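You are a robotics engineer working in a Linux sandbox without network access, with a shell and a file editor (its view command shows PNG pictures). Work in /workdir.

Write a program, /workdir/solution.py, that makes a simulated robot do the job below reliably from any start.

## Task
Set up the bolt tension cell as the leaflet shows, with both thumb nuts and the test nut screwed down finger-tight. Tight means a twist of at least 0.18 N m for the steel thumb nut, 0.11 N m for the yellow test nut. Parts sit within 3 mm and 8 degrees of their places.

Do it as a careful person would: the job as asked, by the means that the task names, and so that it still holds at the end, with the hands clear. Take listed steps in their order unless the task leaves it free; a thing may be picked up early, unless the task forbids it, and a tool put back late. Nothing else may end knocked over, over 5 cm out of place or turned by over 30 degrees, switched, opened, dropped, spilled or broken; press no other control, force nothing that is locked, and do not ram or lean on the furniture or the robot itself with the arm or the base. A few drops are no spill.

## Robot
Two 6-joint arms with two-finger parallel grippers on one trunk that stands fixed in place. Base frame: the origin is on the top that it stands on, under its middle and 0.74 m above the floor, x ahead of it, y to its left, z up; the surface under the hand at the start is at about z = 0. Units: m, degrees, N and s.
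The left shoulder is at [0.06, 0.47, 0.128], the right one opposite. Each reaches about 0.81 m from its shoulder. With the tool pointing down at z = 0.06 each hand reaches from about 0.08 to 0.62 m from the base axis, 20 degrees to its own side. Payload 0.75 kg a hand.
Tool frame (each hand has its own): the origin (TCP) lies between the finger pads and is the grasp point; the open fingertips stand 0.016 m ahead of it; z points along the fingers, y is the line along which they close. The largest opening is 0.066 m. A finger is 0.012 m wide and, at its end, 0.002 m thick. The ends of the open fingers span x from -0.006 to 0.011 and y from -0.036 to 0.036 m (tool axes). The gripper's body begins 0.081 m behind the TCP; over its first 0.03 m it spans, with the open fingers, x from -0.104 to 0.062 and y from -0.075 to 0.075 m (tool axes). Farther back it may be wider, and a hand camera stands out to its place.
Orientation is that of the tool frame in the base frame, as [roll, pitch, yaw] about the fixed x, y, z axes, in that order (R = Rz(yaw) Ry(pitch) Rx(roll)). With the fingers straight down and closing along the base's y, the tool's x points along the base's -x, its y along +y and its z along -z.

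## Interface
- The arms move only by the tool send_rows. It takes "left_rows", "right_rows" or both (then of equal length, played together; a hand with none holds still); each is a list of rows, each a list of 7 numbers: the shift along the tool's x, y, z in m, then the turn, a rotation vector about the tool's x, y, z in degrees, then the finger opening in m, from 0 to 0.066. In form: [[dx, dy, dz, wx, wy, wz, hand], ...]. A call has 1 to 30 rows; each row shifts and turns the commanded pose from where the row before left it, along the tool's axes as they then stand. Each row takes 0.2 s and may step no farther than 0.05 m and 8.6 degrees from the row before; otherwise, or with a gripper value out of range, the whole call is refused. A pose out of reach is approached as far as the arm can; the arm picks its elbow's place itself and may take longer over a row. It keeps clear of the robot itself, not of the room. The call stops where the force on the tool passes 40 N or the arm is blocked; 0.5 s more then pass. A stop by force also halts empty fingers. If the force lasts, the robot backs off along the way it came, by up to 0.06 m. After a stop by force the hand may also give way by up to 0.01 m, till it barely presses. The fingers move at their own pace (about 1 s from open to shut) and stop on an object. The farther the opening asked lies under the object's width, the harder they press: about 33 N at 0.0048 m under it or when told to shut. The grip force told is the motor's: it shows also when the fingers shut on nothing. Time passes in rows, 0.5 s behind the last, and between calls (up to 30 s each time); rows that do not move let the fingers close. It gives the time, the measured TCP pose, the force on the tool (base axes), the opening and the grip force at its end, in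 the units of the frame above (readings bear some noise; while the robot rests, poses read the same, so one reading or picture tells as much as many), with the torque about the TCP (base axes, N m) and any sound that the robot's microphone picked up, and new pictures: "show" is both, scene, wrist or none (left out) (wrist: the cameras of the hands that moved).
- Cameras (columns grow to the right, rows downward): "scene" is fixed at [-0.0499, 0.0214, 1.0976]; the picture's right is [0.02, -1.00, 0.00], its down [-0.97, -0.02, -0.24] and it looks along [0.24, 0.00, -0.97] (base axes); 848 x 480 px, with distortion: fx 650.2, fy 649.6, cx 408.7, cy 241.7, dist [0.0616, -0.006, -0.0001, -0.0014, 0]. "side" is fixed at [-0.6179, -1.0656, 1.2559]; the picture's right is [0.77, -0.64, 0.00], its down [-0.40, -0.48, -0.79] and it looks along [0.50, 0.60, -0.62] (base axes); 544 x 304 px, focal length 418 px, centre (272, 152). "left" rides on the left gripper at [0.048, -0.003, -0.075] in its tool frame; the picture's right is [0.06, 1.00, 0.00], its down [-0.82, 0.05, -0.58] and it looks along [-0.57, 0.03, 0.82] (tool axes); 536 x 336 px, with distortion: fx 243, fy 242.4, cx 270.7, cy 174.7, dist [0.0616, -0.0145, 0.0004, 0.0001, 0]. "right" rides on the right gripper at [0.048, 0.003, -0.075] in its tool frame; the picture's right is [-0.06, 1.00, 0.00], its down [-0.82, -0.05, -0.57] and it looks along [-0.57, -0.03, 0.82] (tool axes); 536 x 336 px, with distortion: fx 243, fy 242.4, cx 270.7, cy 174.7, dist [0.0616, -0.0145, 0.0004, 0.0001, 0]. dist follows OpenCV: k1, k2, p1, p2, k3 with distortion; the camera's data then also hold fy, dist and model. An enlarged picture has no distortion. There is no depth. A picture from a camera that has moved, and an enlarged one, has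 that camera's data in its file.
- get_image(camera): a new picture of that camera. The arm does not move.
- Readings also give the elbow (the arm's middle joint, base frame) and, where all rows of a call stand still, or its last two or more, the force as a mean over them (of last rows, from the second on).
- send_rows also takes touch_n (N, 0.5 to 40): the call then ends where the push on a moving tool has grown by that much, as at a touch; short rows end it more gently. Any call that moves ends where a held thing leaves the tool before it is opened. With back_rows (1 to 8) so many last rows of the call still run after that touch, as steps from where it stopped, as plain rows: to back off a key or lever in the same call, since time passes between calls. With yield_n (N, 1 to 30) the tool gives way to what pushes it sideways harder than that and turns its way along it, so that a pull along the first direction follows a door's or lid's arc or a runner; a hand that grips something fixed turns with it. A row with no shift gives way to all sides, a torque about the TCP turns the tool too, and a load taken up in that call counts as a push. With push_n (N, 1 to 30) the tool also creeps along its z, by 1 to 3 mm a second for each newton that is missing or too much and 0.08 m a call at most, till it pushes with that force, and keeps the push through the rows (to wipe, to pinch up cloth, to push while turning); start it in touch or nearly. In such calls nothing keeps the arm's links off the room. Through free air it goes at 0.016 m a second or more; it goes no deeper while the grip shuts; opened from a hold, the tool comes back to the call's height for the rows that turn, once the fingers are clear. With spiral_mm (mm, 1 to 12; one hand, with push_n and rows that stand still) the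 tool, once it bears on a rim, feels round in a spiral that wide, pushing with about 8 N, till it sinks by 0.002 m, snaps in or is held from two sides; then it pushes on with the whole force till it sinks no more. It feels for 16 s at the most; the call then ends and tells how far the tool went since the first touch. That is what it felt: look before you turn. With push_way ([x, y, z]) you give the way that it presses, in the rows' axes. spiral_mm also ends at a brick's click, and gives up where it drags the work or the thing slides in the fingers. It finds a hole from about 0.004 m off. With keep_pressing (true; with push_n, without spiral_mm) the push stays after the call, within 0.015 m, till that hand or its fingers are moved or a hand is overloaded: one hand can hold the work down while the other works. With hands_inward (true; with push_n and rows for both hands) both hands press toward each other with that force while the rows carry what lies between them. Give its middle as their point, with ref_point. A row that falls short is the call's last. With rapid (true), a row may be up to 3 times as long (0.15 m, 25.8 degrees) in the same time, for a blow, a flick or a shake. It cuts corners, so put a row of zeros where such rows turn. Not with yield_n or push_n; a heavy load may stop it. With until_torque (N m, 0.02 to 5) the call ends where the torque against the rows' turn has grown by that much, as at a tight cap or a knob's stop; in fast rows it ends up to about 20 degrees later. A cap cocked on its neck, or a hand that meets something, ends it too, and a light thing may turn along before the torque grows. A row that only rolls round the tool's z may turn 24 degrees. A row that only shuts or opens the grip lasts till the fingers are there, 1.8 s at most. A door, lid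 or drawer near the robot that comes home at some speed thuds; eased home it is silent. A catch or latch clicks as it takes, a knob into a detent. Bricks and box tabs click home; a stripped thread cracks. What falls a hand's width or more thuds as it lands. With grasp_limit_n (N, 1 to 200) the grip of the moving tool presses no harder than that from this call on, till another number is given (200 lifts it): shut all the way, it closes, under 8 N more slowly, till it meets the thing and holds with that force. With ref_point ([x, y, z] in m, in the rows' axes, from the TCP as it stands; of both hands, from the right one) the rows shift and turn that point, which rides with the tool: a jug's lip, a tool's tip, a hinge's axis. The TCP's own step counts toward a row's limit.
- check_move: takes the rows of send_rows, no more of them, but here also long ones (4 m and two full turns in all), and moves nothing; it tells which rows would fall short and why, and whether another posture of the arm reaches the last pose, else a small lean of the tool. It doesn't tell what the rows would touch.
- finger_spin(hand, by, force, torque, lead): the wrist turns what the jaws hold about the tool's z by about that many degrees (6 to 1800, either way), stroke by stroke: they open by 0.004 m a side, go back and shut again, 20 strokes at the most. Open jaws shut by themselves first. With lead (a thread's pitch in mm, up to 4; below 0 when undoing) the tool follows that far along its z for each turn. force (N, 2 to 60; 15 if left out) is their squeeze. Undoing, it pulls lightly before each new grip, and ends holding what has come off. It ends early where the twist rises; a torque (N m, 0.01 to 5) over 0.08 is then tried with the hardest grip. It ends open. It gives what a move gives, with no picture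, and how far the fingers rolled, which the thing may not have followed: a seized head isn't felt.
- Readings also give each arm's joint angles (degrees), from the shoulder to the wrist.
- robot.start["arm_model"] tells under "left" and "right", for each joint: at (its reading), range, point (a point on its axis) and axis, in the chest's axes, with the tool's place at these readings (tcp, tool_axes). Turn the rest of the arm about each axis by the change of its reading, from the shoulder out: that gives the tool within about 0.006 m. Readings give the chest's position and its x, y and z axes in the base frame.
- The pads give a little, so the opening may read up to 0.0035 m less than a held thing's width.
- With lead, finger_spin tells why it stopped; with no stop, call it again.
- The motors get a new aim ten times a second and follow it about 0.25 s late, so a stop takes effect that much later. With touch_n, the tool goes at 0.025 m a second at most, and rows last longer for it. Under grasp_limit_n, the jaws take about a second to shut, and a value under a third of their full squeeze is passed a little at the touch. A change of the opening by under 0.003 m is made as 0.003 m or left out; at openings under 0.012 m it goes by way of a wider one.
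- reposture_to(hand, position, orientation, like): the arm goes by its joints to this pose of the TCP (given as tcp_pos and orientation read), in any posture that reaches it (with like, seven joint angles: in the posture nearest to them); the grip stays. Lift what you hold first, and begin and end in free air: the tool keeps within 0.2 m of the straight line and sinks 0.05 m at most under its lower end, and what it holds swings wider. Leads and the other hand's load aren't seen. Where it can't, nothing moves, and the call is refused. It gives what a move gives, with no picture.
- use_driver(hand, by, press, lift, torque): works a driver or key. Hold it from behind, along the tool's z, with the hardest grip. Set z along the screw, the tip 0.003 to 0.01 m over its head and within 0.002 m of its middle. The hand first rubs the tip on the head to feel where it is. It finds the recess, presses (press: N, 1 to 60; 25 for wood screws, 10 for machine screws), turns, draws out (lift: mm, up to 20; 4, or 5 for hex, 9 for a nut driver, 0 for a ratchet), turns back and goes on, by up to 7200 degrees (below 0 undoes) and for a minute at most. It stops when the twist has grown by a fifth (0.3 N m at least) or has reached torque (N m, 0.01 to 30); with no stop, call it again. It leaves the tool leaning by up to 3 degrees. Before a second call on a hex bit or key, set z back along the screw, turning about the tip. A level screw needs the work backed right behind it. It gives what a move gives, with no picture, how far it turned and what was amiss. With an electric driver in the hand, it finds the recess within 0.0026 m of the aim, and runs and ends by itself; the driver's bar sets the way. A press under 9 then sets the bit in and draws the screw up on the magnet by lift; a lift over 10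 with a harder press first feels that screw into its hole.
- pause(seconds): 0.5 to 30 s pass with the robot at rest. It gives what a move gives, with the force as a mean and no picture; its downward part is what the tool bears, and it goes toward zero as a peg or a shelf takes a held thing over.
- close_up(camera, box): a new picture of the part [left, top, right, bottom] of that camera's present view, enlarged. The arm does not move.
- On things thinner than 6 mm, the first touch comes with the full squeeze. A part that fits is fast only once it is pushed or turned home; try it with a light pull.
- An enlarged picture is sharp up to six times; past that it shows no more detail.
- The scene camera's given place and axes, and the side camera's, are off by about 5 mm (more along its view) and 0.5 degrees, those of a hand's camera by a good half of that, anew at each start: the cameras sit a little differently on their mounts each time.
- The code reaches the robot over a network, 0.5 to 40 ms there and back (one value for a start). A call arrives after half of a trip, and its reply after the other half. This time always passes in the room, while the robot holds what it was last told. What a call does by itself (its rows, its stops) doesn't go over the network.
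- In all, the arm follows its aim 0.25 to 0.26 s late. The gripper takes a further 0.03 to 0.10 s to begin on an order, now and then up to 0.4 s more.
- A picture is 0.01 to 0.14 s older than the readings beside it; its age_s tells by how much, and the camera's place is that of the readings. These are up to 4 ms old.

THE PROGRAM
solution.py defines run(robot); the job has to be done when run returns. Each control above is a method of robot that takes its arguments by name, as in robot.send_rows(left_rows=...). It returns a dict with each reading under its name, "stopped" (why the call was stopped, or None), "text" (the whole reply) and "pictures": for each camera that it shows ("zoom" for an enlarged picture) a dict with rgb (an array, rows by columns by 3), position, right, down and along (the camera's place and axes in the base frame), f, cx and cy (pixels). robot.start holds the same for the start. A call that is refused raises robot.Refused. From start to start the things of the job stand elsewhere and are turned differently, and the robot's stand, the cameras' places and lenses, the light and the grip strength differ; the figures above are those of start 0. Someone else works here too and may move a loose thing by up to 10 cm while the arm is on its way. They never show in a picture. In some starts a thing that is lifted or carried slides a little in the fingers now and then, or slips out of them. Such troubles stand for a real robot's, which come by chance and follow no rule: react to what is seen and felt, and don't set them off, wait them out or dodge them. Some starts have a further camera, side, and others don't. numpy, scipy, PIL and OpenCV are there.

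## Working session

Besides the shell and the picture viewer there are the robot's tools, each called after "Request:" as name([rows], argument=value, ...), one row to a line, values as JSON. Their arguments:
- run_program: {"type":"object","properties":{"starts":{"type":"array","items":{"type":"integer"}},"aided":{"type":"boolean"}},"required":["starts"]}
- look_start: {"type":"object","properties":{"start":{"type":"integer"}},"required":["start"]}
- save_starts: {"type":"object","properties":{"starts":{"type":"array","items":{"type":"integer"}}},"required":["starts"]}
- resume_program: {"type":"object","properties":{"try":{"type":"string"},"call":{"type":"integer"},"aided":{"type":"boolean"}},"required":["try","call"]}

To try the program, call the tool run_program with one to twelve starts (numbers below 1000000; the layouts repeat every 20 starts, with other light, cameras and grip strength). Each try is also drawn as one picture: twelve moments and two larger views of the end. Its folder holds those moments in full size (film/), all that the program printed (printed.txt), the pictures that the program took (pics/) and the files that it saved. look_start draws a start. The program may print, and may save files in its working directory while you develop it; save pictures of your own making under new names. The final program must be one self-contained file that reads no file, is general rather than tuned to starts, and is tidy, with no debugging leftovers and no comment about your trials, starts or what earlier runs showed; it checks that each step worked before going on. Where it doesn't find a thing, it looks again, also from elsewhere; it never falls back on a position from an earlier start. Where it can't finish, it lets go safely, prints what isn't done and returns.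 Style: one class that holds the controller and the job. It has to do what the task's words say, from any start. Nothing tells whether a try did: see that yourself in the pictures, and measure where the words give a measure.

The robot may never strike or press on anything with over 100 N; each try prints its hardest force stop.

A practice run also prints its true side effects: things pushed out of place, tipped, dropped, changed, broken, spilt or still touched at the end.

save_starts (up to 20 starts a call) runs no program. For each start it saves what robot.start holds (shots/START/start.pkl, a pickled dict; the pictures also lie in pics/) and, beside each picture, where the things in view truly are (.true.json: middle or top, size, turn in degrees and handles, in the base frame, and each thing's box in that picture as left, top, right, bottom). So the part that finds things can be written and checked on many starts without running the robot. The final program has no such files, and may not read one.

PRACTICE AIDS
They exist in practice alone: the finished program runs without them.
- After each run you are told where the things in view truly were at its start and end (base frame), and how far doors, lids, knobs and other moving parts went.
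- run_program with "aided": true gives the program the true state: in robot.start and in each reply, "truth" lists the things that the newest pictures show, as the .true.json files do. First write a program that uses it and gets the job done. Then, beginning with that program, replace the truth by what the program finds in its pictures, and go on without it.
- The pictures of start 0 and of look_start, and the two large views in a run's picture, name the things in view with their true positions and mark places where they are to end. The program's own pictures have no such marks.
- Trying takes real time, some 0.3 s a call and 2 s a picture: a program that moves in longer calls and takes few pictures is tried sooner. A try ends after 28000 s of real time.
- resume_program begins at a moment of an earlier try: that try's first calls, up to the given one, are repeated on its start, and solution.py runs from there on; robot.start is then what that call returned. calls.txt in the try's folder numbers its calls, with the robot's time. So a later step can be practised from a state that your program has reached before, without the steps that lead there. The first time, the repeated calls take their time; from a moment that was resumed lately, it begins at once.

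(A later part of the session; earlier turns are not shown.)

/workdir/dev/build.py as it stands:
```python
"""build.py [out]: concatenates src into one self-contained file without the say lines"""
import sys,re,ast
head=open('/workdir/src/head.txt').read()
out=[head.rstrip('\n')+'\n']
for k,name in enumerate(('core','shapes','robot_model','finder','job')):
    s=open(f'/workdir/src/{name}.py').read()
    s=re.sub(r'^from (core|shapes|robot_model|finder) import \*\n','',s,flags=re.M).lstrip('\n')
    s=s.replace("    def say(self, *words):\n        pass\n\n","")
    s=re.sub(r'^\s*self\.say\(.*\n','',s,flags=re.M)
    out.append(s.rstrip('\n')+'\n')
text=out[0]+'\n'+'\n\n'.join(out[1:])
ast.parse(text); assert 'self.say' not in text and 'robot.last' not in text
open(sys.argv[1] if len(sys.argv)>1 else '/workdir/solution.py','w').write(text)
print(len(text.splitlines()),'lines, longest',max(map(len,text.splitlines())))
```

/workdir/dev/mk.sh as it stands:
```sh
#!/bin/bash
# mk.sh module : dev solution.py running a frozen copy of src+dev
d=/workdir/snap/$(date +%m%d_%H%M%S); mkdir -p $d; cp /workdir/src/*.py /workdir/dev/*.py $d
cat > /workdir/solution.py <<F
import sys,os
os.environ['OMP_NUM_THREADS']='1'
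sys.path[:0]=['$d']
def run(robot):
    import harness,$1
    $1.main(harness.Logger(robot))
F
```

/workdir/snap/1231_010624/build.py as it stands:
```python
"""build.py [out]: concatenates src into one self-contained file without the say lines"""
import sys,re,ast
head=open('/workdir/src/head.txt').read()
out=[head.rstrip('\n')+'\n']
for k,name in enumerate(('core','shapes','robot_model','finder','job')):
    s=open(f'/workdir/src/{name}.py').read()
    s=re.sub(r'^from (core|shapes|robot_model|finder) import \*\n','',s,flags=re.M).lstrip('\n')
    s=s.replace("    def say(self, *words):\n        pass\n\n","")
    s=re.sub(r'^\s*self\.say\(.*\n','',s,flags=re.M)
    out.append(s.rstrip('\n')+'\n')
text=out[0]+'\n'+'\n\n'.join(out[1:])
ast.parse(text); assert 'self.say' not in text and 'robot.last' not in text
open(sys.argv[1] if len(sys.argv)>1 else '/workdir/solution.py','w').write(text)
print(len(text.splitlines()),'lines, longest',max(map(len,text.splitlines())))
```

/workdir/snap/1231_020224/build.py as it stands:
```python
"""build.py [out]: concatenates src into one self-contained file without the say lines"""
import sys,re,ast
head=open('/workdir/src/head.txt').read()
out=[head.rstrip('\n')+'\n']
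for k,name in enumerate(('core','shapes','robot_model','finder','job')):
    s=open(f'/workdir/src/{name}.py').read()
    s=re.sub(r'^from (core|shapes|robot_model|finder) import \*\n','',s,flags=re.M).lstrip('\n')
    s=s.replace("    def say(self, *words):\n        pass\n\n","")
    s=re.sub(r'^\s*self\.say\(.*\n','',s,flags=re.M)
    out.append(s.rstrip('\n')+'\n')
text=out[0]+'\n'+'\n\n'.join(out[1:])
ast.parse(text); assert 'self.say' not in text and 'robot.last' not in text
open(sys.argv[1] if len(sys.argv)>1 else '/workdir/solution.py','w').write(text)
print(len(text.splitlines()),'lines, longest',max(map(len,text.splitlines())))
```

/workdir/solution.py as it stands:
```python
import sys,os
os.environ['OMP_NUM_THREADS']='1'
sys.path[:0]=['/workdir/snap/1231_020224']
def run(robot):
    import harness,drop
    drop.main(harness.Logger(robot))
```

Request:
run_program(starts=[80,81,82,83,84,87,88,89,95,96])

```text
start 80: the program ran to its end; ended at 1191 s after 792 calls; force stops 0; side effects: none; picture: runs/021_start80/film.png
truly, at the start (base frame, m): bolt head holder middle [0.168, 0.168, 0.019], turned 2.0 degrees; yellow test bolt middle [0.402, 0.067, 0.046], turned 132.0 degrees; load cell ring middle [0.403, 0.197, 0.023], turned -78.0 degrees; cell spacer sleeve middle [0.307, 0.167, 0.031], turned -9.0 degrees; cell spacer sleeve middle [0.276, -0.348, 0.031], turned 38.0 degrees; bearing plate middle [0.365, -0.235, 0.025], turned -90.0 degrees; brass bolt bush middle [0.402, 0.353, 0.024], turned 101.0 degrees; hardened washer middle [0.27, -0.185, 0.023], turned -90.0 degrees; steel thumb nut middle [0.244, 0.314, 0.02], turned -86.0 degrees; steel thumb nut middle [0.204, -0.161, 0.02], turned -172.0 degrees; yellow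 test nut middle [0.402, -0.419, 0.017], turned -136.0 degrees; tension cell base middle [0.31, -0.035, 0.05], turned -90.0 degrees; tension cell work board middle [0.31, -0.035, 0.013], turned -90.0 degrees; tension cell leaflet middle [0.545, -0.035, 0.133], turned -90.0 degrees
truly, at the end (base frame, m): bolt head holder middle [0.31, -0.034, 0.036], turned 90.0 degrees; yellow test bolt middle [0.311, -0.034, 0.074], turned 149.0 degrees; load cell ring middle [0.311, -0.035, 0.059], turned -99.0 degrees; cell spacer sleeve middle [0.311, 0.021, 0.053], turned -12.0 degrees; cell spacer sleeve middle [0.311, -0.09, 0.053], turned 58.0 degrees; bearing plate middle [0.311, -0.034, 0.076], turned -90.0 degrees; brass bolt bush middle [0.311, -0.034, 0.082], turned 53.0 degrees; hardened washer middle [0.311, -0.035, 0.096], turned -29.0 degrees; steel thumb nut middle [0.31, 0.02, 0.094], turned 123.0 degrees; steel thumb nut middle [0.31, -0.09, 0.094], turned -141.0 degrees; yellow test nut middle [0.311, -0.034, 0.11], turned -110.0 degrees; orange cloth middle [0.279, -0.532, 0.022], its own corners [[0.346, -0.505, 0.017], [0.326, -0.617, 0.022], [0.333, -0.561, 0.052], [0.242, -0.446, 0.001]], 22% lying open
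bolt: dropped on purpose
sleeve: dropped on purpose
thumb nut: the thumb nut is not where it was expected
thumb nut: dropped on purpose
thumb nut: the thumb nut cannot be taken where it seems to be
thumb nut: the thumb nut lies another way than it seemed
thumb nut: the thumb nut is not where it was expected
bush: dropped on purpose
washer: dropped on purpose
test nut: dropped on purpose
The cell is built and its three nuts are tight.

start 81: the program ran to its end; ended at 1552 s after 1792 calls; force stops 0; side effects: none; picture: runs/021_start81/film.png
truly, at the start (base frame, m): bolt head holder middle [0.211, 0.219, 0.024], turned 20.0 degrees; yellow test bolt middle [0.414, 0.097, 0.046], turned -3.0 degrees; load cell ring middle [0.398, 0.199, 0.023], turned 41.0 degrees; cell spacer sleeve middle [0.279, 0.126, 0.031], turned 130.0 degrees; cell spacer sleeve middle [0.201, -0.148, 0.031], turned -48.0 degrees; bearing plate middle [0.365, -0.235, 0.025], turned -90.0 degrees; brass bolt bush middle [0.314, 0.341, 0.024], turned 57.0 degrees; hardened washer middle [0.27, -0.185, 0.023], turned -90.0 degrees; steel thumb nut middle [0.201, 0.281, 0.02], turned 65.0 degrees; steel thumb nut middle [0.233, -0.404, 0.02], turned 6.0 degrees; yellow test nut middle [0.416, -0.308, 0.017], turned -131.0 degrees; tension cell base middle [0.31, -0.035, 0.05], turned -90.0 degrees; tension cell work board middle [0.31, -0.035, 0.013], turned -90.0 degrees; tension cell leaflet middle [0.545, -0.035, 0.133], turned -90.0 degrees
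truly, at the end (base frame, m): bolt head holder middle [0.31, -0.035, 0.036], turned -90.0 degrees; yellow test bolt middle [0.31, -0.036, 0.074], turned -29.0 degrees; load cell ring middle [0.31, -0.036, 0.059], turned 11.0 degrees; cell spacer sleeve middle [0.311, 0.02, 0.053], turned 117.0 degrees; cell spacer sleeve middle [0.31, -0.09, 0.053], turned -64.0 degrees; bearing plate middle [0.31, -0.036, 0.076], turned 90.0 degrees; brass bolt bush middle [0.31, -0.036, 0.082], turned 16.0 degrees; hardened washer middle [0.311, -0.036, 0.096], turned -89.0 degrees; steel thumb nut middle [0.31, 0.02, 0.094], turned -68.0 degrees; steel thumb nut middle [0.31, -0.09, 0.094], turned -97.0 degrees; yellow test nut middle [0.443, -0.104, 0.016], turned 39.0 degrees; orange cloth middle [0.279, -0.532, 0.02], its own corners [[0.346, -0.505, 0.017], [0.326, -0.617, 0.022], [0.333, -0.567, 0.048], [0.24, -0.445, 0.001]], 22% lying open
holder: dropped on purpose
sleeve: dropped on purpose
plate: dropped on purpose
thumb nut: dropped on purpose
washer: dropped on purpose
test nut: dropped on purpose
test nut: the test nut is not where it was expected
test nut: the test nut cannot be taken where it seems to be
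test nut: the test nut cannot be taken where it seems to be
test nut: the test nut is not where it was expected
test nut: the test nut is not where it was expected
test nut: the test nut is not where it was expected
test nut: the test nut is not where it was expected
test nut: the test nut cannot be taken where it seems to be
test nut: the test nut is not where it was expected
test nut: the test nut is not where it was expected
test nut: the test nut cannot be taken where it seems to be
test nut: the test nut is not where it was expected
test nut: the test nut is not where it was expected
test nut: the test nut is not where it was expected
test nut: the test nut is not where it was expected
Giving up: the test nut could not be fitted
Not done: test nut

start 82: the program ran to its end; ended at 880 s after 565 calls; force stops 0; side effects: none; picture: runs/021_start82/film.png
truly, at the start (base frame, m): bolt head holder middle [0.273, 0.329, 0.024], turned 153.0 degrees; yellow test bolt middle [0.416, 0.117, 0.046], turned 95.0 degrees; load cell ring middle [0.419, 0.369, 0.023], turned -147.0 degrees; cell spacer sleeve middle [0.316, 0.209, 0.031], turned -13.0 degrees; cell spacer sleeve middle [0.233, -0.241, 0.031], turned -20.0 degrees; bearing plate middle [0.365, -0.135, 0.025], turned -90.0 degrees; brass bolt bush middle [0.328, 0.379, 0.024], turned -153.0 degrees; hardened washer middle [0.27, -0.085, 0.023], turned -90.0 degrees; steel thumb nut middle [0.207, 0.364, 0.02], turned 54.0 degrees; steel thumb nut middle [0.203, -0.124, 0.02], turned -14.0 degrees; yellow test nut middle [0.417, -0.211, 0.017], turned 88.0 degrees; orange cloth middle [0.279, -0.432, 0.022], its own corners [[0.346, -0.405, 0.017], [0.326, -0.517, 0.022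], [0.333, -0.461, 0.052], [0.242, -0.346, 0.001]], 22% lying open; tension cell base middle [0.31, 0.065, 0.05], turned -90.0 degrees; tension cell work board middle [0.31, 0.065, 0.013], turned -90.0 degrees; tension cell leaflet middle [0.545, 0.065, 0.133], turned -90.0 degrees
truly, at the end (base frame, m): bolt head holder middle [0.31, 0.064, 0.036], turned 90.0 degrees; yellow test bolt middle [0.31, 0.064, 0.074], turned 89.0 degrees; load cell ring middle [0.31, 0.065, 0.059], turned 175.0 degrees; cell spacer sleeve middle [0.311, 0.119, 0.053], turned -19.0 degrees; cell spacer sleeve middle [0.311, 0.01, 0.053], turned -7.0 degrees; bearing plate middle [0.311, 0.064, 0.076], turned -90.0 degrees; brass bolt bush middle [0.311, 0.064, 0.082], turned -105.0 degrees; hardened washer middle [0.31, 0.064, 0.096], turned 63.0 degrees; steel thumb nut middle [0.31, 0.12, 0.094], turned -98.0 degrees; steel thumb nut middle [0.31, 0.01, 0.094], turned -97.0 degrees; yellow test nut middle [0.31, 0.064, 0.11], turned -108.0 degrees; orange cloth middle [0.279, -0.432, 0.022], its own corners [[0.346, -0.405, 0.017], [0.326, -0.517, 0.022], [0.333, -0.461, 0.052], [0.242, -0.346, 0.001]], 22% lying open
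ring: dropped on purpose
sleeve: dropped on purpose
plate: dropped on purpose
thumb nut: dropped on purpose
bush: dropped on purpose
washer: dropped on purpose
test nut: dropped on purpose
The cell is built and its three nuts are tight.

start 83: the program ran to its end; ended at 1431 s after 1482 calls; force stops 0; side effects: none; picture: runs/021_start83/film.png
truly, at the start (base frame, m): bolt head holder middle [0.193, -0.027, 0.024], turned 88.0 degrees; yellow test bolt middle [0.42, 0.163, 0.046], turned -161.0 degrees; load cell ring middle [0.365, 0.286, 0.023], turned 18.0 degrees; cell spacer sleeve middle [0.232, 0.029, 0.031], turned -40.0 degrees; cell spacer sleeve middle [0.224, -0.384, 0.031], turned -50.0 degrees; bearing plate middle [0.365, -0.235, 0.025], turned -90.0 degrees; brass bolt bush middle [0.342, 0.349, 0.024], turned 26.0 degrees; hardened washer middle [0.27, -0.185, 0.023], turned -90.0 degrees; steel thumb nut middle [0.295, 0.362, 0.02], turned 126.0 degrees; steel thumb nut middle [0.259, -0.327, 0.02], turned -42.0 degrees; yellow test nut middle [0.415, -0.266, 0.017], turned -95.0 degrees; tension cell base middle [0.31, -0.035, 0.05], turned -90.0 degrees; tension cell work board middle [0.31, -0.035, 0.013], turned -90.0 degrees; tension cell leaflet middle [0.545, -0.035, 0.133], turned -90.0 degrees
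truly, at the end (base frame, m): bolt head holder middle [0.31, -0.035, 0.036], turned 90.0 degrees; yellow test bolt middle [0.31, -0.035, 0.074], turned 150.0 degrees; load cell ring middle [0.31, -0.035, 0.059], turned -7.0 degrees; cell spacer sleeve middle [0.31, 0.019, 0.053], turned -18.0 degrees; cell spacer sleeve middle [0.31, -0.091, 0.053], turned -16.0 degrees; bearing plate middle [0.31, -0.036, 0.076], turned -90.0 degrees; brass bolt bush middle [0.342, 0.349, 0.024], turned 26.0 degrees; hardened washer middle [0.302, -0.182, 0.014], turned -56.0 degrees; steel thumb nut middle [0.31, 0.02, 0.094], turned -42.0 degrees; steel thumb nut middle [0.349, -0.175, 0.02], turned 125.0 degrees; yellow test nut middle [0.415, -0.266, 0.017], turned -95.0 degrees; orange cloth middle [0.279, -0.532, 0.022], its own corners [[0.346, -0.505, 0.017], [0.326, -0.617, 0.022], [0.333, -0.561, 0.052], [0.242, -0.446, 0.001]], 22% lying open
holder: dropped on purpose
ring: dropped on purpose
sleeve: dropped on purpose
plate: dropped on purpose
thumb nut: dropped on purpose
thumb nut: the thumb nut cannot be taken where it seems to be
thumb nut: the thumb nut cannot be taken where it seems to be
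thumb nut: the thumb nut cannot be taken where it seems to be
thumb nut: the thumb nut is not where it was expected
thumb nut: the thumb nut cannot be taken where it seems to be
thumb nut: the thumb nut is not where it was expected
thumb nut: the thumb nut cannot be taken where it seems to be
thumb nut: the thumb nut is not where it was expected
thumb nut: the thumb nut is not where it was expected
thumb nut: the thumb nut is not where it was expected
thumb nut: the thumb nut cannot be taken where it seems to be
thumb nut: the thumb nut cannot be taken where it seems to be
thumb nut: the thumb nut cannot be taken where it seems to be
thumb nut: the thumb nut is not where it was expected
thumb nut: the thumb nut is not where it was expected
Giving up: the thumb nut could not be fitted
Not done: thumb nut, bush, washer, test nut

start 84: the program ran to its end; ended at 825 s after 1367 calls; force stops 0; side effects: none; picture: runs/021_start84/film.png
truly, at the start (base frame, m): bolt head holder middle [0.183, 0.247, 0.024], turned 65.0 degrees; yellow test bolt middle [0.403, -0.108, 0.046], turned -41.0 degrees; load cell ring middle [0.457, 0.219, 0.018], turned -178.0 degrees; cell spacer sleeve middle [0.209, 0.045, 0.031], turned 19.0 degrees; cell spacer sleeve middle [0.194, -0.194, 0.031], turned -157.0 degrees; bearing plate middle [0.365, -0.235, 0.025], turned -90.0 degrees; brass bolt bush middle [0.318, 0.34, 0.024], turned -30.0 degrees; hardened washer middle [0.27, -0.185, 0.023], turned -90.0 degrees; steel thumb nut middle [0.217, 0.301, 0.02], turned 86.0 degrees; steel thumb nut middle [0.187, -0.29, 0.02], turned -115.0 degrees; yellow test nut middle [0.402, -0.367, 0.017], turned -124.0 degrees; tension cell base middle [0.31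, -0.035, 0.05], turned -90.0 degrees; tension cell work board middle [0.31, -0.035, 0.013], turned -90.0 degrees; tension cell leaflet middle [0.545, -0.035, 0.133], turned -90.0 degrees
truly, at the end (base frame, m): bolt head holder middle [0.31, -0.035, 0.036], turned 90.0 degrees; yellow test bolt middle [0.31, -0.035, 0.074], turned -30.0 degrees; load cell ring middle [0.349, -0.022, 0.056], turned -164.0 degrees; cell spacer sleeve middle [0.209, 0.045, 0.031], turned 19.0 degrees; cell spacer sleeve middle [0.194, -0.194, 0.031], turned -157.0 degrees; bearing plate middle [0.365, -0.235, 0.025], turned -90.0 degrees; brass bolt bush middle [0.318, 0.34, 0.024], turned -30.0 degrees; hardened washer middle [0.27, -0.185, 0.023], turned -90.0 degrees; steel thumb nut middle [0.217, 0.301, 0.02], turned 86.0 degrees; steel thumb nut middle [0.187, -0.29, 0.02], turned -115.0 degrees; yellow test nut middle [0.402, -0.367, 0.017], turned -124.0 degrees; orange cloth middle [0.279, -0.532, 0.022], its own corners [[0.346, -0.505, 0.017], [0.326, -0.617, 0.022], [0.333, -0.561, 0.052], [0.242, -0.446, 0.001]], 22% lying open
holder: the left arm stopped: stopped in row 14 (left hand): the held thing left the tool; the commanded pose is now the measured one
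bolt: the right arm stopped: stopped in row 7 (right hand): the held thing left the tool; the commanded pose is now the measured one
ring: dropped on purpose
ring: the ring cannot be taken where it seems to be
ring: the ring cannot be taken where it seems to be
ring: the ring is not where it was expected
ring: the ring cannot be taken where it seems to be
ring: the ring cannot be taken where it seems to be
ring: the ring cannot be taken where it seems to be
ring: the ring cannot be taken where it seems to be
ring: the ring is not where it was expected
ring: the ring cannot be taken where it seems to be
ring: the ring is not where it was expected
ring: the ring cannot be taken where it seems to be
ring: the ring cannot be taken where it seems to be
ring: the ring is not where it was expected
ring: the ring is not where it was expected
ring: the ring cannot be taken where it seems to be
Giving up: the ring could not be fitted
Not done: ring, sleeve, sleeve, plate, thumb nut, thumb nut, bush, washer, test nut

start 87: the program ran to its end; ended at 1526 s after 1798 calls; force stops 0; side effects: none; picture: runs/021_start87/film.png
truly, at the start (base frame, m): bolt head holder middle [0.223, 0.071, 0.024], turned -50.0 degrees; yellow test bolt middle [0.363, 0.163, 0.046], turned 63.0 degrees; load cell ring middle [0.307, 0.362, 0.023], turned 83.0 degrees; cell spacer sleeve middle [0.2, 0.249, 0.031], turned -31.0 degrees; cell spacer sleeve middle [0.228, -0.402, 0.031], turned -98.0 degrees; bearing plate middle [0.365, -0.235, 0.025], turned -90.0 degrees; brass bolt bush middle [0.432, 0.213, 0.024], turned -99.0 degrees; hardened washer middle [0.27, -0.185, 0.023], turned -90.0 degrees; steel thumb nut middle [0.2, 0.303, 0.02], turned -115.0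 degrees; steel thumb nut middle [0.29, -0.245, 0.02], turned -123.0 degrees; yellow test nut middle [0.439, -0.318, 0.017], turned 164.0 degrees; tension cell base middle [0.31, -0.035, 0.05], turned -90.0 degrees; tension cell work board middle [0.31, -0.035, 0.013], turned -90.0 degrees; tension cell leaflet middle [0.545, -0.035, 0.133], turned -90.0 degrees
truly, at the end (base frame, m): bolt head holder middle [0.31, -0.035, 0.036], turned -90.0 degrees; yellow test bolt middle [0.31, -0.036, 0.074], turned 30.0 degrees; load cell ring middle [0.31, -0.035, 0.059], turned 141.0 degrees; cell spacer sleeve middle [0.31, 0.02, 0.053], turned -18.0 degrees; cell spacer sleeve middle [0.31, -0.091, 0.053], turned -44.0 degrees; bearing plate middle [0.31, -0.035, 0.076], turned -90.0 degrees; brass bolt bush middle [0.31, -0.035, 0.082], turned -139.0 degrees; hardened washer middle [0.31, -0.036, 0.096], turned -90.0 degrees; steel thumb nut middle [0.31, 0.02, 0.094], turned 91.0 degrees; steel thumb nut middle [0.31, -0.09, 0.094], turned 104.0 degrees; yellow test nut middle [0.444, -0.147, 0.016], turned -180.0 degrees; orange cloth middle [0.279, -0.529, 0.021], its own corners [[0.346, -0.501, 0.015], [0.327, -0.615, 0.022], [0.334, -0.557, 0.051], [0.239, -0.445, 0.001]], 22% lying open
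ring: dropped on purpose
ring: the ring is not where it was expected
sleeve: dropped on purpose
bush: dropped on purpose
washer: dropped on purpose
test nut: dropped on purpose
test nut: the test nut cannot be taken where it seems to be
test nut: the test nut is not where it was expected
test nut: the test nut cannot be taken where it seems to be
test nut: the test nut is not where it was expected
test nut: the test nut is not where it was expected
test nut: the test nut is not where it was expected
test nut: the test nut cannot be taken where it seems to be
test nut: the test nut is not where it was expected
test nut: the test nut is not where it was expected
test nut: the test nut is not where it was expected
test nut: the test nut is not where it was expected
test nut: the test nut cannot be taken where it seems to be
test nut: the test nut cannot be taken where it seems to be
test nut: the test nut is not where it was expected
test nut: the test nut is not where it was expected
Giving up: the test nut could not be fitted
Not done: test nut

start 88: the program ran to its end; ended at 1064 s after 787 calls; force stops 0; side effects: none; picture: runs/021_start88/film.png
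truly, at the start (base frame, m): bolt head holder middle [0.251, 0.094, 0.024], turned -95.0 degrees; yellow test bolt middle [0.42, 0.034, 0.046], turned -101.0 degrees; load cell ring middle [0.348, 0.364, 0.023], turned -107.0 degrees; cell spacer sleeve middle [0.157, 0.095, 0.009], turned -90.0 degrees; cell spacer sleeve middle [0.219, -0.323, 0.031], turned -50.0 degrees; bearing plate middle [0.365, -0.235, 0.025], turned -90.0 degrees; brass bolt bush middle [0.4, 0.208, 0.024], turned 108.0 degrees; hardened washer middle [0.27, -0.185, 0.023], turned -90.0 degrees; steel thumb nut middle [0.254, 0.288, 0.02], turned -167.0 degrees; steel thumb nut middle [0.212, -0.223, 0.02], turned 23.0 degrees; yellow test nut middle [0.36, -0.419, 0.017], turned 143.0 degrees; tension cell base middle [0.31, -0.035, 0.05], turned -90.0 degrees; tension cell work board middle [0.31, -0.035, 0.013], turned -90.0 degrees; tension cell leaflet middle [0.548, -0.056, 0.133], turned -91.0 degrees; orange cloth middle [0.279, -0.532, 0.022], its own corners [[0.346, -0.505, 0.017], [0.326, -0.617, 0.022], [0.333, -0.561, 0.052], [0.242, -0.446, 0.001]], 22% lying open
truly, at the end (base frame, m): bolt head holder middle [0.31, -0.035, 0.036], turned -90.0 degrees; yellow test bolt middle [0.31, -0.035, 0.074], turned -92.0 degrees; load cell ring middle [0.31, -0.035, 0.059], turned -142.0 degrees; cell spacer sleeve middle [0.31, 0.02, 0.053], turned -87.0 degrees; cell spacer sleeve middle [0.31, -0.09, 0.053], turned -34.0 degrees; bearing plate middle [0.31, -0.035, 0.076], turned -90.0 degrees; brass bolt bush middle [0.31, -0.035, 0.082], turned 83.0 degrees; hardened washer middle [0.311, -0.035, 0.096], turned -89.0 degrees; steel thumb nut middle [0.31, 0.02, 0.094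], turned 93.0 degrees; steel thumb nut middle [0.31, -0.09, 0.094], turned -128.0 degrees; yellow test nut middle [0.31, -0.035, 0.11], turned -171.0 degrees; orange cloth middle [0.279, -0.532, 0.022], its own corners [[0.346, -0.505, 0.017], [0.326, -0.617, 0.022], [0.333, -0.561, 0.052], [0.242, -0.446, 0.001]], 22% lying open
holder: dropped on purpose
sleeve: dropped on purpose
plate: dropped on purpose
thumb nut: dropped on purpose
test nut: dropped on purpose
The cell is built and its three nuts are tight.

start 89: the program ran to its end; ended at 1241 s after 1204 calls; force stops 0; side effects: none; picture: runs/021_start89/film.png
truly, at the start (base frame, m): bolt head holder middle [0.207, 0.076, 0.024], turned 91.0 degrees; yellow test bolt middle [0.386, 0.156, 0.046], turned 100.0 degrees; load cell ring middle [0.403, 0.293, 0.023], turned 8.0 degrees; cell spacer sleeve middle [0.219, 0.13, 0.031], turned 22.0 degrees; cell spacer sleeve middle [0.326, -0.245, 0.031], turned -164.0 degrees; bearing plate middle [0.365, -0.135, 0.025], turned -90.0 degrees; brass bolt bush middle [0.42, 0.392, 0.024], turned 61.0 degrees; hardened washer middle [0.27, -0.085, 0.023], turned -90.0 degrees; steel thumb nut middle [0.298, 0.437, 0.02], turned -156.0 degrees; steel thumb nut middle [0.167, -0.1, 0.013], turned -90.0 degrees; yellow test nut middle [0.392, -0.349, 0.005], turned 158.0 degrees; tension cell base middle [0.31, 0.065, 0.05], turned -90.0 degrees; tension cell work board middle [0.31, 0.065, 0.013], turned -90.0 degrees; tension cell leaflet middle [0.545, 0.065, 0.133], turned -90.0 degrees; orange cloth middle [0.279, -0.432, 0.022], its own corners [[0.346, -0.405, 0.017], [0.326, -0.517, 0.022], [0.333, -0.461, 0.052], [0.242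, -0.346, 0.001]], 22% lying open
truly, at the end (base frame, m): bolt head holder middle [0.311, 0.064, 0.036], turned 90.0 degrees; yellow test bolt middle [0.311, 0.064, 0.074], turned 89.0 degrees; load cell ring middle [0.312, 0.064, 0.059], turned -20.0 degrees; cell spacer sleeve middle [0.311, 0.12, 0.053], turned -36.0 degrees; cell spacer sleeve middle [0.31, 0.009, 0.053], turned -148.0 degrees; bearing plate middle [0.311, 0.064, 0.076], turned -90.0 degrees; brass bolt bush middle [0.311, 0.064, 0.082], turned 15.0 degrees; hardened washer middle [0.311, 0.064, 0.096], turned -76.0 degrees; steel thumb nut middle [0.31, 0.12, 0.094], turned 28.0 degrees; steel thumb nut middle [0.31, 0.01, 0.094], turned -75.0 degrees; yellow test nut middle [0.311, 0.064, 0.11], turned 132.0 degrees; orange cloth middle [0.279, -0.432, 0.022], its own corners [[0.346, -0.405, 0.017], [0.326, -0.517, 0.022], [0.333, -0.461, 0.052], [0.242, -0.346, 0.001]], 22% lying open
sleeve: dropped on purpose
thumb nut: the thumb nut is not where it was expected
thumb nut: the left hand did not get a proper grip
thumb nut: the thumb nut is not where it was expected
thumb nut: the thumb nut cannot be taken where it seems to be
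thumb nut: the thumb nut cannot be taken where it seems to be
thumb nut: the thumb nut cannot be taken where it seems to be
thumb nut: dropped on purpose
bush: dropped on purpose
test nut: dropped on purpose
The cell is built and its three nuts are tight.

start 95: the program ran to its end; ended at 1595 s after 1774 calls; force stops 0; side effects: none; picture: runs/021_start95/film.png
truly, at the start (base frame, m): bolt head holder middle [0.155, 0.196, 0.014], turned 85.0 degrees; yellow test bolt middle [0.402, -0.041, 0.046], turned -169.0 degrees; load cell ring middle [0.378, 0.23, 0.023], turned 115.0 degrees; cell spacer sleeve middle [0.262, 0.085, 0.031], turned -151.0 degrees; cell spacer sleeve middle [0.197, -0.253, 0.031], turned 7.0 degrees; bearing plate middle [0.365, -0.235, 0.025], turned -90.0 degrees; brass bolt bush middle [0.439, 0.255, 0.024], turned 126.0 degrees; hardened washer middle [0.27, -0.185, 0.023], turned -90.0 degrees; steel thumb nut middle [0.288, 0.32, 0.02], turned -113.0 degrees; steel thumb nut middle [0.308, -0.39, 0.02], turned 107.0 degrees; yellow test nut middle [0.416, -0.276, 0.017], turned 112.0 degrees; tension cell base middle [0.31, -0.035, 0.05], turned -90.0 degrees; tension cell work board middle [0.31, -0.035, 0.013], turned -90.0 degrees; tension cell leaflet middle [0.545, -0.035, 0.133], turned -90.0 degrees
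truly, at the end (base frame, m): bolt head holder middle [0.311, -0.035, 0.036], turned 90.0 degrees; yellow test bolt middle [0.311, -0.036, 0.074], turned -150.0 degrees; load cell ring middle [0.311, -0.036, 0.059], turned 145.0 degrees; cell spacer sleeve middle [0.311, 0.019, 0.053], turned -139.0 degrees; cell spacer sleeve middle [0.311, -0.09, 0.053], turned -2.0 degrees; bearing plate middle [0.311, -0.036, 0.076], turned -90.0 degrees; brass bolt bush middle [0.311, -0.036, 0.083], turned 126.0 degrees; hardened washer middle [0.31, -0.036, 0.097], turned -88.0 degrees; steel thumb nut middle [0.31, 0.02, 0.094], turned 161.0 degrees; steel thumb nut middle [0.311, -0.09, 0.094], turned 13.0 degrees; yellow test nut middle [0.443, -0.075, 0.016], turned 167.0 degrees; orange cloth middle [0.279, -0.532, 0.022], its own corners [[0.346, -0.505, 0.017], [0.326, -0.617, 0.022], [0.333, -0.561, 0.052], [0.242, -0.446, 0.001]], 22% lying open
holder: the left arm stopped: stopped in row 17 (left hand): the held thing left the tool; the commanded pose is now the measured one
bolt: dropped on purpose
ring: dropped on purpose
sleeve: dropped on purpose
sleeve: the right arm stopped: stopped in row 8 (right hand): the held thing left the tool; the commanded pose is now the measured one
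thumb nut: dropped on purpose
bush: dropped on purpose
test nut: dropped on purpose
test nut: the test nut cannot be taken where it seems to be
test nut: the test nut cannot be taken where it seems to be
test nut: the test nut cannot be taken where it seems to be
test nut: the test nut cannot be taken where it seems to be
test nut: the test nut cannot be taken where it seems to be
test nut: the test nut cannot be taken where it seems to be
test nut: the test nut cannot be taken where it seems to be
test nut: the test nut cannot be taken where it seems to be
test nut: the test nut cannot be taken where it seems to be
test nut: the test nut cannot be taken where it seems to be
test nut: the test nut cannot be taken where it seems to be
test nut: the test nut cannot be taken where it seems to be
test nut: the test nut cannot be taken where it seems to be
test nut: the test nut cannot be taken where it seems to be
test nut: the test nut cannot be taken where it seems to be
Giving up: the test nut could not be fitted
Not done: test nut

start 96: the program ran to its end; ended at 840 s after 531 calls; force stops 0; side effects: none; picture: runs/021_start96/film.png
truly, at the start (base frame, m): bolt head holder middle [0.225, 0.022, 0.024], turned -54.0 degrees; yellow test bolt middle [0.382, 0.011, 0.046], turned 77.0 degrees; load cell ring middle [0.394, 0.233, 0.023], turned -178.0 degrees; cell spacer sleeve middle [0.19, 0.115, 0.031], turned 110.0 degrees; cell spacer sleeve middle [0.208, -0.296, 0.031], turned 31.0 degrees; bearing plate middle [0.365, -0.235, 0.025], turned -90.0 degrees; brass bolt bush middle [0.364, 0.358, 0.024], turned 155.0 degrees; hardened washer middle [0.27, -0.185, 0.023], turned -90.0 degrees; steel thumb nut middle [0.299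, 0.359, 0.02], turned 159.0 degrees; steel thumb nut middle [0.212, -0.188, 0.02], turned -74.0 degrees; yellow test nut middle [0.429, -0.308, 0.017], turned 163.0 degrees; tension cell base middle [0.31, -0.035, 0.05], turned -90.0 degrees; tension cell work board middle [0.31, -0.035, 0.013], turned -90.0 degrees; tension cell leaflet middle [0.545, -0.022, 0.133], turned -90.0 degrees
truly, at the end (base frame, m): bolt head holder middle [0.311, -0.035, 0.036], turned -90.0 degrees; yellow test bolt middle [0.311, -0.034, 0.074], turned 88.0 degrees; load cell ring middle [0.31, -0.035, 0.059], turned 149.0 degrees; cell spacer sleeve middle [0.311, 0.021, 0.053], turned 57.0 degrees; cell spacer sleeve middle [0.311, -0.09, 0.053], turned 37.0 degrees; bearing plate middle [0.311, -0.034, 0.076], turned -90.0 degrees; brass bolt bush middle [0.311, -0.034, 0.082], turned 118.0 degrees; hardened washer middle [0.311, -0.034, 0.096], turned 47.0 degrees; steel thumb nut middle [0.31, 0.02, 0.095], turned -83.0 degrees; steel thumb nut middle [0.31, -0.09, 0.094], turned 142.0 degrees; yellow test nut middle [0.311, -0.034, 0.11], turned 130.0 degrees; orange cloth middle [0.279, -0.532, 0.022], its own corners [[0.346, -0.505, 0.017], [0.326, -0.617, 0.022], [0.333, -0.561, 0.052], [0.242, -0.446, 0.001]], 22% lying open
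sleeve: dropped on purpose
thumb nut: dropped on purpose
washer: dropped on purpose
test nut: dropped on purpose
The cell is built and its three nuts are tight.
```

```bash
cd /workdir; for s in 80 81 82 83 84 87 88 89 95 96; do echo "== $s"; grep -A400 "## DROP" runs/021_start$s/say.txt | grep "## DROP\| found \| move " | awk '/DROP/{n=0} n<5{print} {n++}' | cut -c1-100 | sed 's/  */ /g'; done
```

```text
== 80
[105] ## DROP bolt [402.63 63.05 79.43] 1 14
[126] found bolt [402.44 63.4 45.8 ] 0 0.79
[233] ## DROP sleeve [ 300.76 -157.93 115.38] 12 18
[248] found sleeve [ 302.54 -159.22 30.5 ] 0 0.9
[356] found thumb nut [ 214.06 -223.04 19.55] 0 0.77
[369] ## DROP thumb nut [ 303.63 -103.94 117.45] 33 38
[384] found thumb nut [ 278.93 -134.85 24.54] 162 0.72
[456] found thumb nut [ 276.83 -132.61 25.66] 20 0.75
[523] plan thumb nut move right 4.5 [40.26 32.26 77.62 35.82 90.26 57.77] [ 87.18 23.59 113. -72.
[556] found thumb nut [217.1 -56.23 19.55] 0 0.79
[601] ## DROP bush [331.67 47.33 128.7 ] 18 29
[612] found bush [330.36 116.71 24. ] 0 0.79
[685] ## DROP washer [292.78 -98.62 130.32] 12 19
[697] found washer [ 238.37 -105.83 14. ] 0 0.91
[749] ## DROP test nut [ 339. -160.21 114.72] 20 36
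[760] found test nut [ 346.34 -163.4 17.4 ] 0 0.84
== 81
[83] ## DROP holder [219.25 193.76 101.9 ] 9 38
[102] found holder [214.65 197.87 24. ] 0 0.85
[205] ## DROP sleeve [296.58 63.66 111.68] 8 15
[223] found sleeve [297.69 62.61 30.5 ] 0 0.89
[290] ## DROP plate [ 362.27 -222.6 64.74] 3 23
[305] found plate [ 362.87 -223.22 25. ] 0 0.9
[346] ## DROP thumb nut [203.47 274.1 48.38] 2 38
[361] found thumb nut [202.76 274.35 19.55] 0 0.78
[498] ## DROP washer [310.1 -38.97 134.41] 19 19
[506] found washer [310.41 -38.79 98.78] 1 0.88
[553] ## DROP test nut [327.71 -82.34 130.37] 21 30
[601] found test nut [ 293.88 -532.57 9. ] 90 0.7
[601] plan test nut move right 9.58 [-18.44 22.26 113.08 3.91 84.51 4.28] [ 88.84 19.89 120.0
[691] found test nut [ 444.18 -107.03 14.92] 30 0.61
[774] found test nut [ 444.17 -107.08 14.98] 30 0.62
== 82
[132] ## DROP ring [317.04 64.69 142.6 ] 22 22
[140] found ring [318.14 63.85 59.18] 6 0.83
[163] ## DROP sleeve [316.1 119.7 132.2] 12 12
[171] found sleeve [317.3 118.22 52.9 ] 0 0.81
[218] ## DROP plate [355.9 -74.57 105.53] 8 24
[233] found plate [351.66 -78.07 30.8 ] 11 0.9
[311] ## DROP thumb nut [271.22 -51.27 92.44] 19 35
[324] found thumb nut [272.37 -50.7 19.55] 0 0.79
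[370] ## DROP bush [316.86 73.16 142.62] 21 24
[378] found bush [315.51 66.62 85.69] 3 0.6
[384] found bush [302.94 93.87 92.96] 0 0.79
[437] ## DROP washer [278.49 -83.53 54.16] 2 18
[449] found washer [287.87 -47.27 14. ] 0 0.93
[508] plan test nut move right 0.05 [ 35.3 25.77 92.48 -0. 61.75 -22.72] [ 71.08 29.17 85.8
[521] ## DROP test nut [240.64 -52.33 45.26] 17 22
[530] found test nut [240.07 -52.16 17.4 ] 0 0.83
== 83
[77] ## DROP holder [195.95 -29.16 48. ] 1 18
[96] found holder [195.76 -28.98 24. ] 0 0.81
[167] ## DROP ring [352.62 206.65 87.87] 8 23
[186] found ring [352.31 206.14 23. ] 0 0.82
[223] ## DROP sleeve [312.14 19.66 132.47] 11 12
[231] found sleeve [311.97 20.92 57.67] 0 0.75
[312] ## DROP plate [ 346.8 -159.08 107.71] 9 23
[326] found plate [ 346.68 -159.55 33.41] 11 0.9
[407] ## DROP thumb nut [ 292.04 -183.02 94.94] 20 34
[422] found thumb nut [ 352.83 -174.47 19.55] 180 0.8
[425] found washer [ 305.35 -182.09 14. ] 0 0.94
[430] found thumb nut [ 352.82 -174.47 19.55] 180 0.8
[435] found thumb nut [ 352.81 -174.45 19.55] 180 0.8
== 84
[214] ## DROP ring [338.29 16.43 139.38] 20 27
[234] found ring [350.73 -22.9 56. ] 90 0.65
[312] found ring [350.74 -22.88 56. ] 90 0.65
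[391] found ring [ 278.73 -473.47 22. ] 90 0.4
[391] plan ring move right 6.83 [ -47.2 -0.64 154.74 59.85 59.74 -150.46] [ 83.46 42.02 
== 87
[143] ## DROP ring [310.19 159.08 105.85] 13 25
[161] found ring [310.19 157.45 23. ] 0 0.89
[178] found ring [357.62 216.2 23. ] 0 0.9
[217] ## DROP sleeve [214.57 233.09 80.63] 4 21
[233] found sleeve [213.79 233.22 30.5 ] 0 0.91
[447] ## DROP bush [311.7 -34.55 143.09] 21 22
[455] found bush [311.86 -32.89 93.79] 5 0.87
[504] ## DROP washer [ 273.34 -182.52 49.16] 1 20
[517] found washer [ 272.16 -183.41 23. ] 0 0.91
[557] ## DROP test nut [317.64 -42.47 138.12] 39 43
[569] found test nut [ 447.01 -145.9 14.66] 29 0.65
[652] found test nut [ 295.01 -523.45 9. ] 90 0.51
[652] plan test nut move right 9.74 [-17.86 21.94 113.67 5.67 84.09 6.18] [ 88.53 20.64 118.7
[742] found test nut [ 447.01 -145.91 14.67] 29 0.65
== 88
[135] ## DROP holder [298.66 -12.59 113.68] 18 25
[156] found holder [298.44 -11.67 46. ] 0 0.69
[277] plan sleeve move left 3.43 [-59.15 28.72 98.53 -30.63 74.88 -44.99] [ -80.56 26.29 107.3
[300] found sleeve [291. 116.89 30.48] 0 0.59
[314] ## DROP sleeve [293.44 109.09 84.21] 3 14
[330] found sleeve [293.48 108.54 30.5 ] 0 0.89
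[406] ## DROP plate [ 349.34 -184.3 93.33] 5 23
[422] found plate [ 349.72 -184.03 25. ] 0 0.88
[466] ## DROP thumb nut [271.48 196.33 78.83] 13 35
[479] found thumb nut [309.84 199.84 19.55] 180 0.68
[479] plan thumb nut move left 4.55 [-34.46 34.01 88.96 -22.48 90.96 -29.94] [-53.82 22.5 113.7
[501] found thumb nut [202.25 30.63 25.03] 90 0.68
[501] plan thumb nut move left 6.73 [-81.53 49.01 57.01 21.02 102.11 36.96] [ -86.29 18.4 12
[665] ## DROP test nut [311.78 -64.03 133.29] 38 44
[748] found test nut [313.87 -64.41 86.42] 0 0.81
== 89
[219] ## DROP sleeve [275.1 133.52 117.24] 7 12
[238] found sleeve [276.56 134.45 52.5 ] 0 0.87
[309] found thumb nut [438.4 264.6 25.05] 90 0.59
[421] plan thumb nut move left 4.53 [ -41.86 11.71 129.67 86.63 27.99 -118.21] [-83.91 18.05
[512] found thumb nut [437.85 183.96 25.05] 90 0.56
[995] ## DROP thumb nut [244.07 -31.7 78.17] 10 51
[1007] found thumb nut [243.95 -32.04 19.55] 0 0.8
[1054] ## DROP bush [302.82 75.06 144.74] 24 25
[1062] found bush [302.54 75.66 93.39] 3 0.85
[1144] plan test nut move right 4.23 [ 22.11 11.04 118.07 -0. 50.89 -45.42] [ 73.26 29.99 83.
[1157] ## DROP test nut [198.25 -16.42 40.34] 27 29
[1168] found test nut [197.94 -16.47 17.4 ] 0 0.76
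== 95
[137] ## DROP bolt [372.12 -34.38 96.91] 5 12
[156] found bolt [372.5 -35.86 45.8 ] 0 0.84
[202] ## DROP ring [344.41 111.57 102.9 ] 10 20
[220] found ring [344.49 111.56 31. ] 0 0.76
[258] ## DROP sleeve [302.87 32.17 130.12] 12 15
[276] found sleeve [308.21 102.43 20.95] 90 0.76
[276] plan sleeve move left 3.82 [-37.38 26.83 101.31 -46.3 62.71 117.79] [-81.13 25.32 105.91 
[299] found sleeve [262.59 149.09 30.53] 0 0.76
[352] found sleeve [ 196.49 -250.77 30.5 ] 0 0.89
[418] ## DROP thumb nut [288.38 262.36 65.76] 9 35
[431] found thumb nut [288.79 267.11 19.55] 0 0.78
[505] ## DROP bush [389.81 149.71 86.58] 7 24
[516] found bush [380.15 149.35 24. ] 0 0.83
[600] ## DROP test nut [317.89 -53.49 133.45] 25 30
[612] found test nut [442.73 -70.15 15.44] 30 0.68
[695] found test nut [442.74 -70.11 15.4 ] 30 0.68
[778] found test nut [259.3 38.79 29.46] 83 0.49
[861] found test nut [ 350.33 -266.2 21. ] 90 0.4
== 96
[174] ## DROP sleeve [269.27 65.31 107.32] 9 16
[190] found sleeve [268.11 102.79 20.98] 90 0.72
[190] plan sleeve move left 4.85 [-47.38 10.4 129.29 -72.84 27. 105.91] [-80.98 29.81 97.72 
[215] found sleeve [244.34 152.59 30.51] 0 0.72
[327] ## DROP thumb nut [319.91 27.72 120.68] 32 33
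[335] found thumb nut [318.96 26.7 96.47] 1 0.7
[433] ## DROP washer [318.46 -33.72 134.1 ] 15 18
[448] found washer [311.48 -55.83 82.95] 0 0.81
[491] ## DROP test nut [ 430.81 -279.95 61.03] 6 43
[500] found test nut [ 432.82 -284.6 17.4 ] 0 0.83
```

```bash
cd /workdir && wc -l src/* && cat dev/mk.sh && cat dev/build.py
```

```text
      0 src/__pycache__
    373 src/core.py
    182 src/finder.py
      6 src/head.txt
    949 src/job.py
    165 src/robot_model.py
    126 src/shapes.py
   1801 totalwc: src/__pycache__: Is a directory
```

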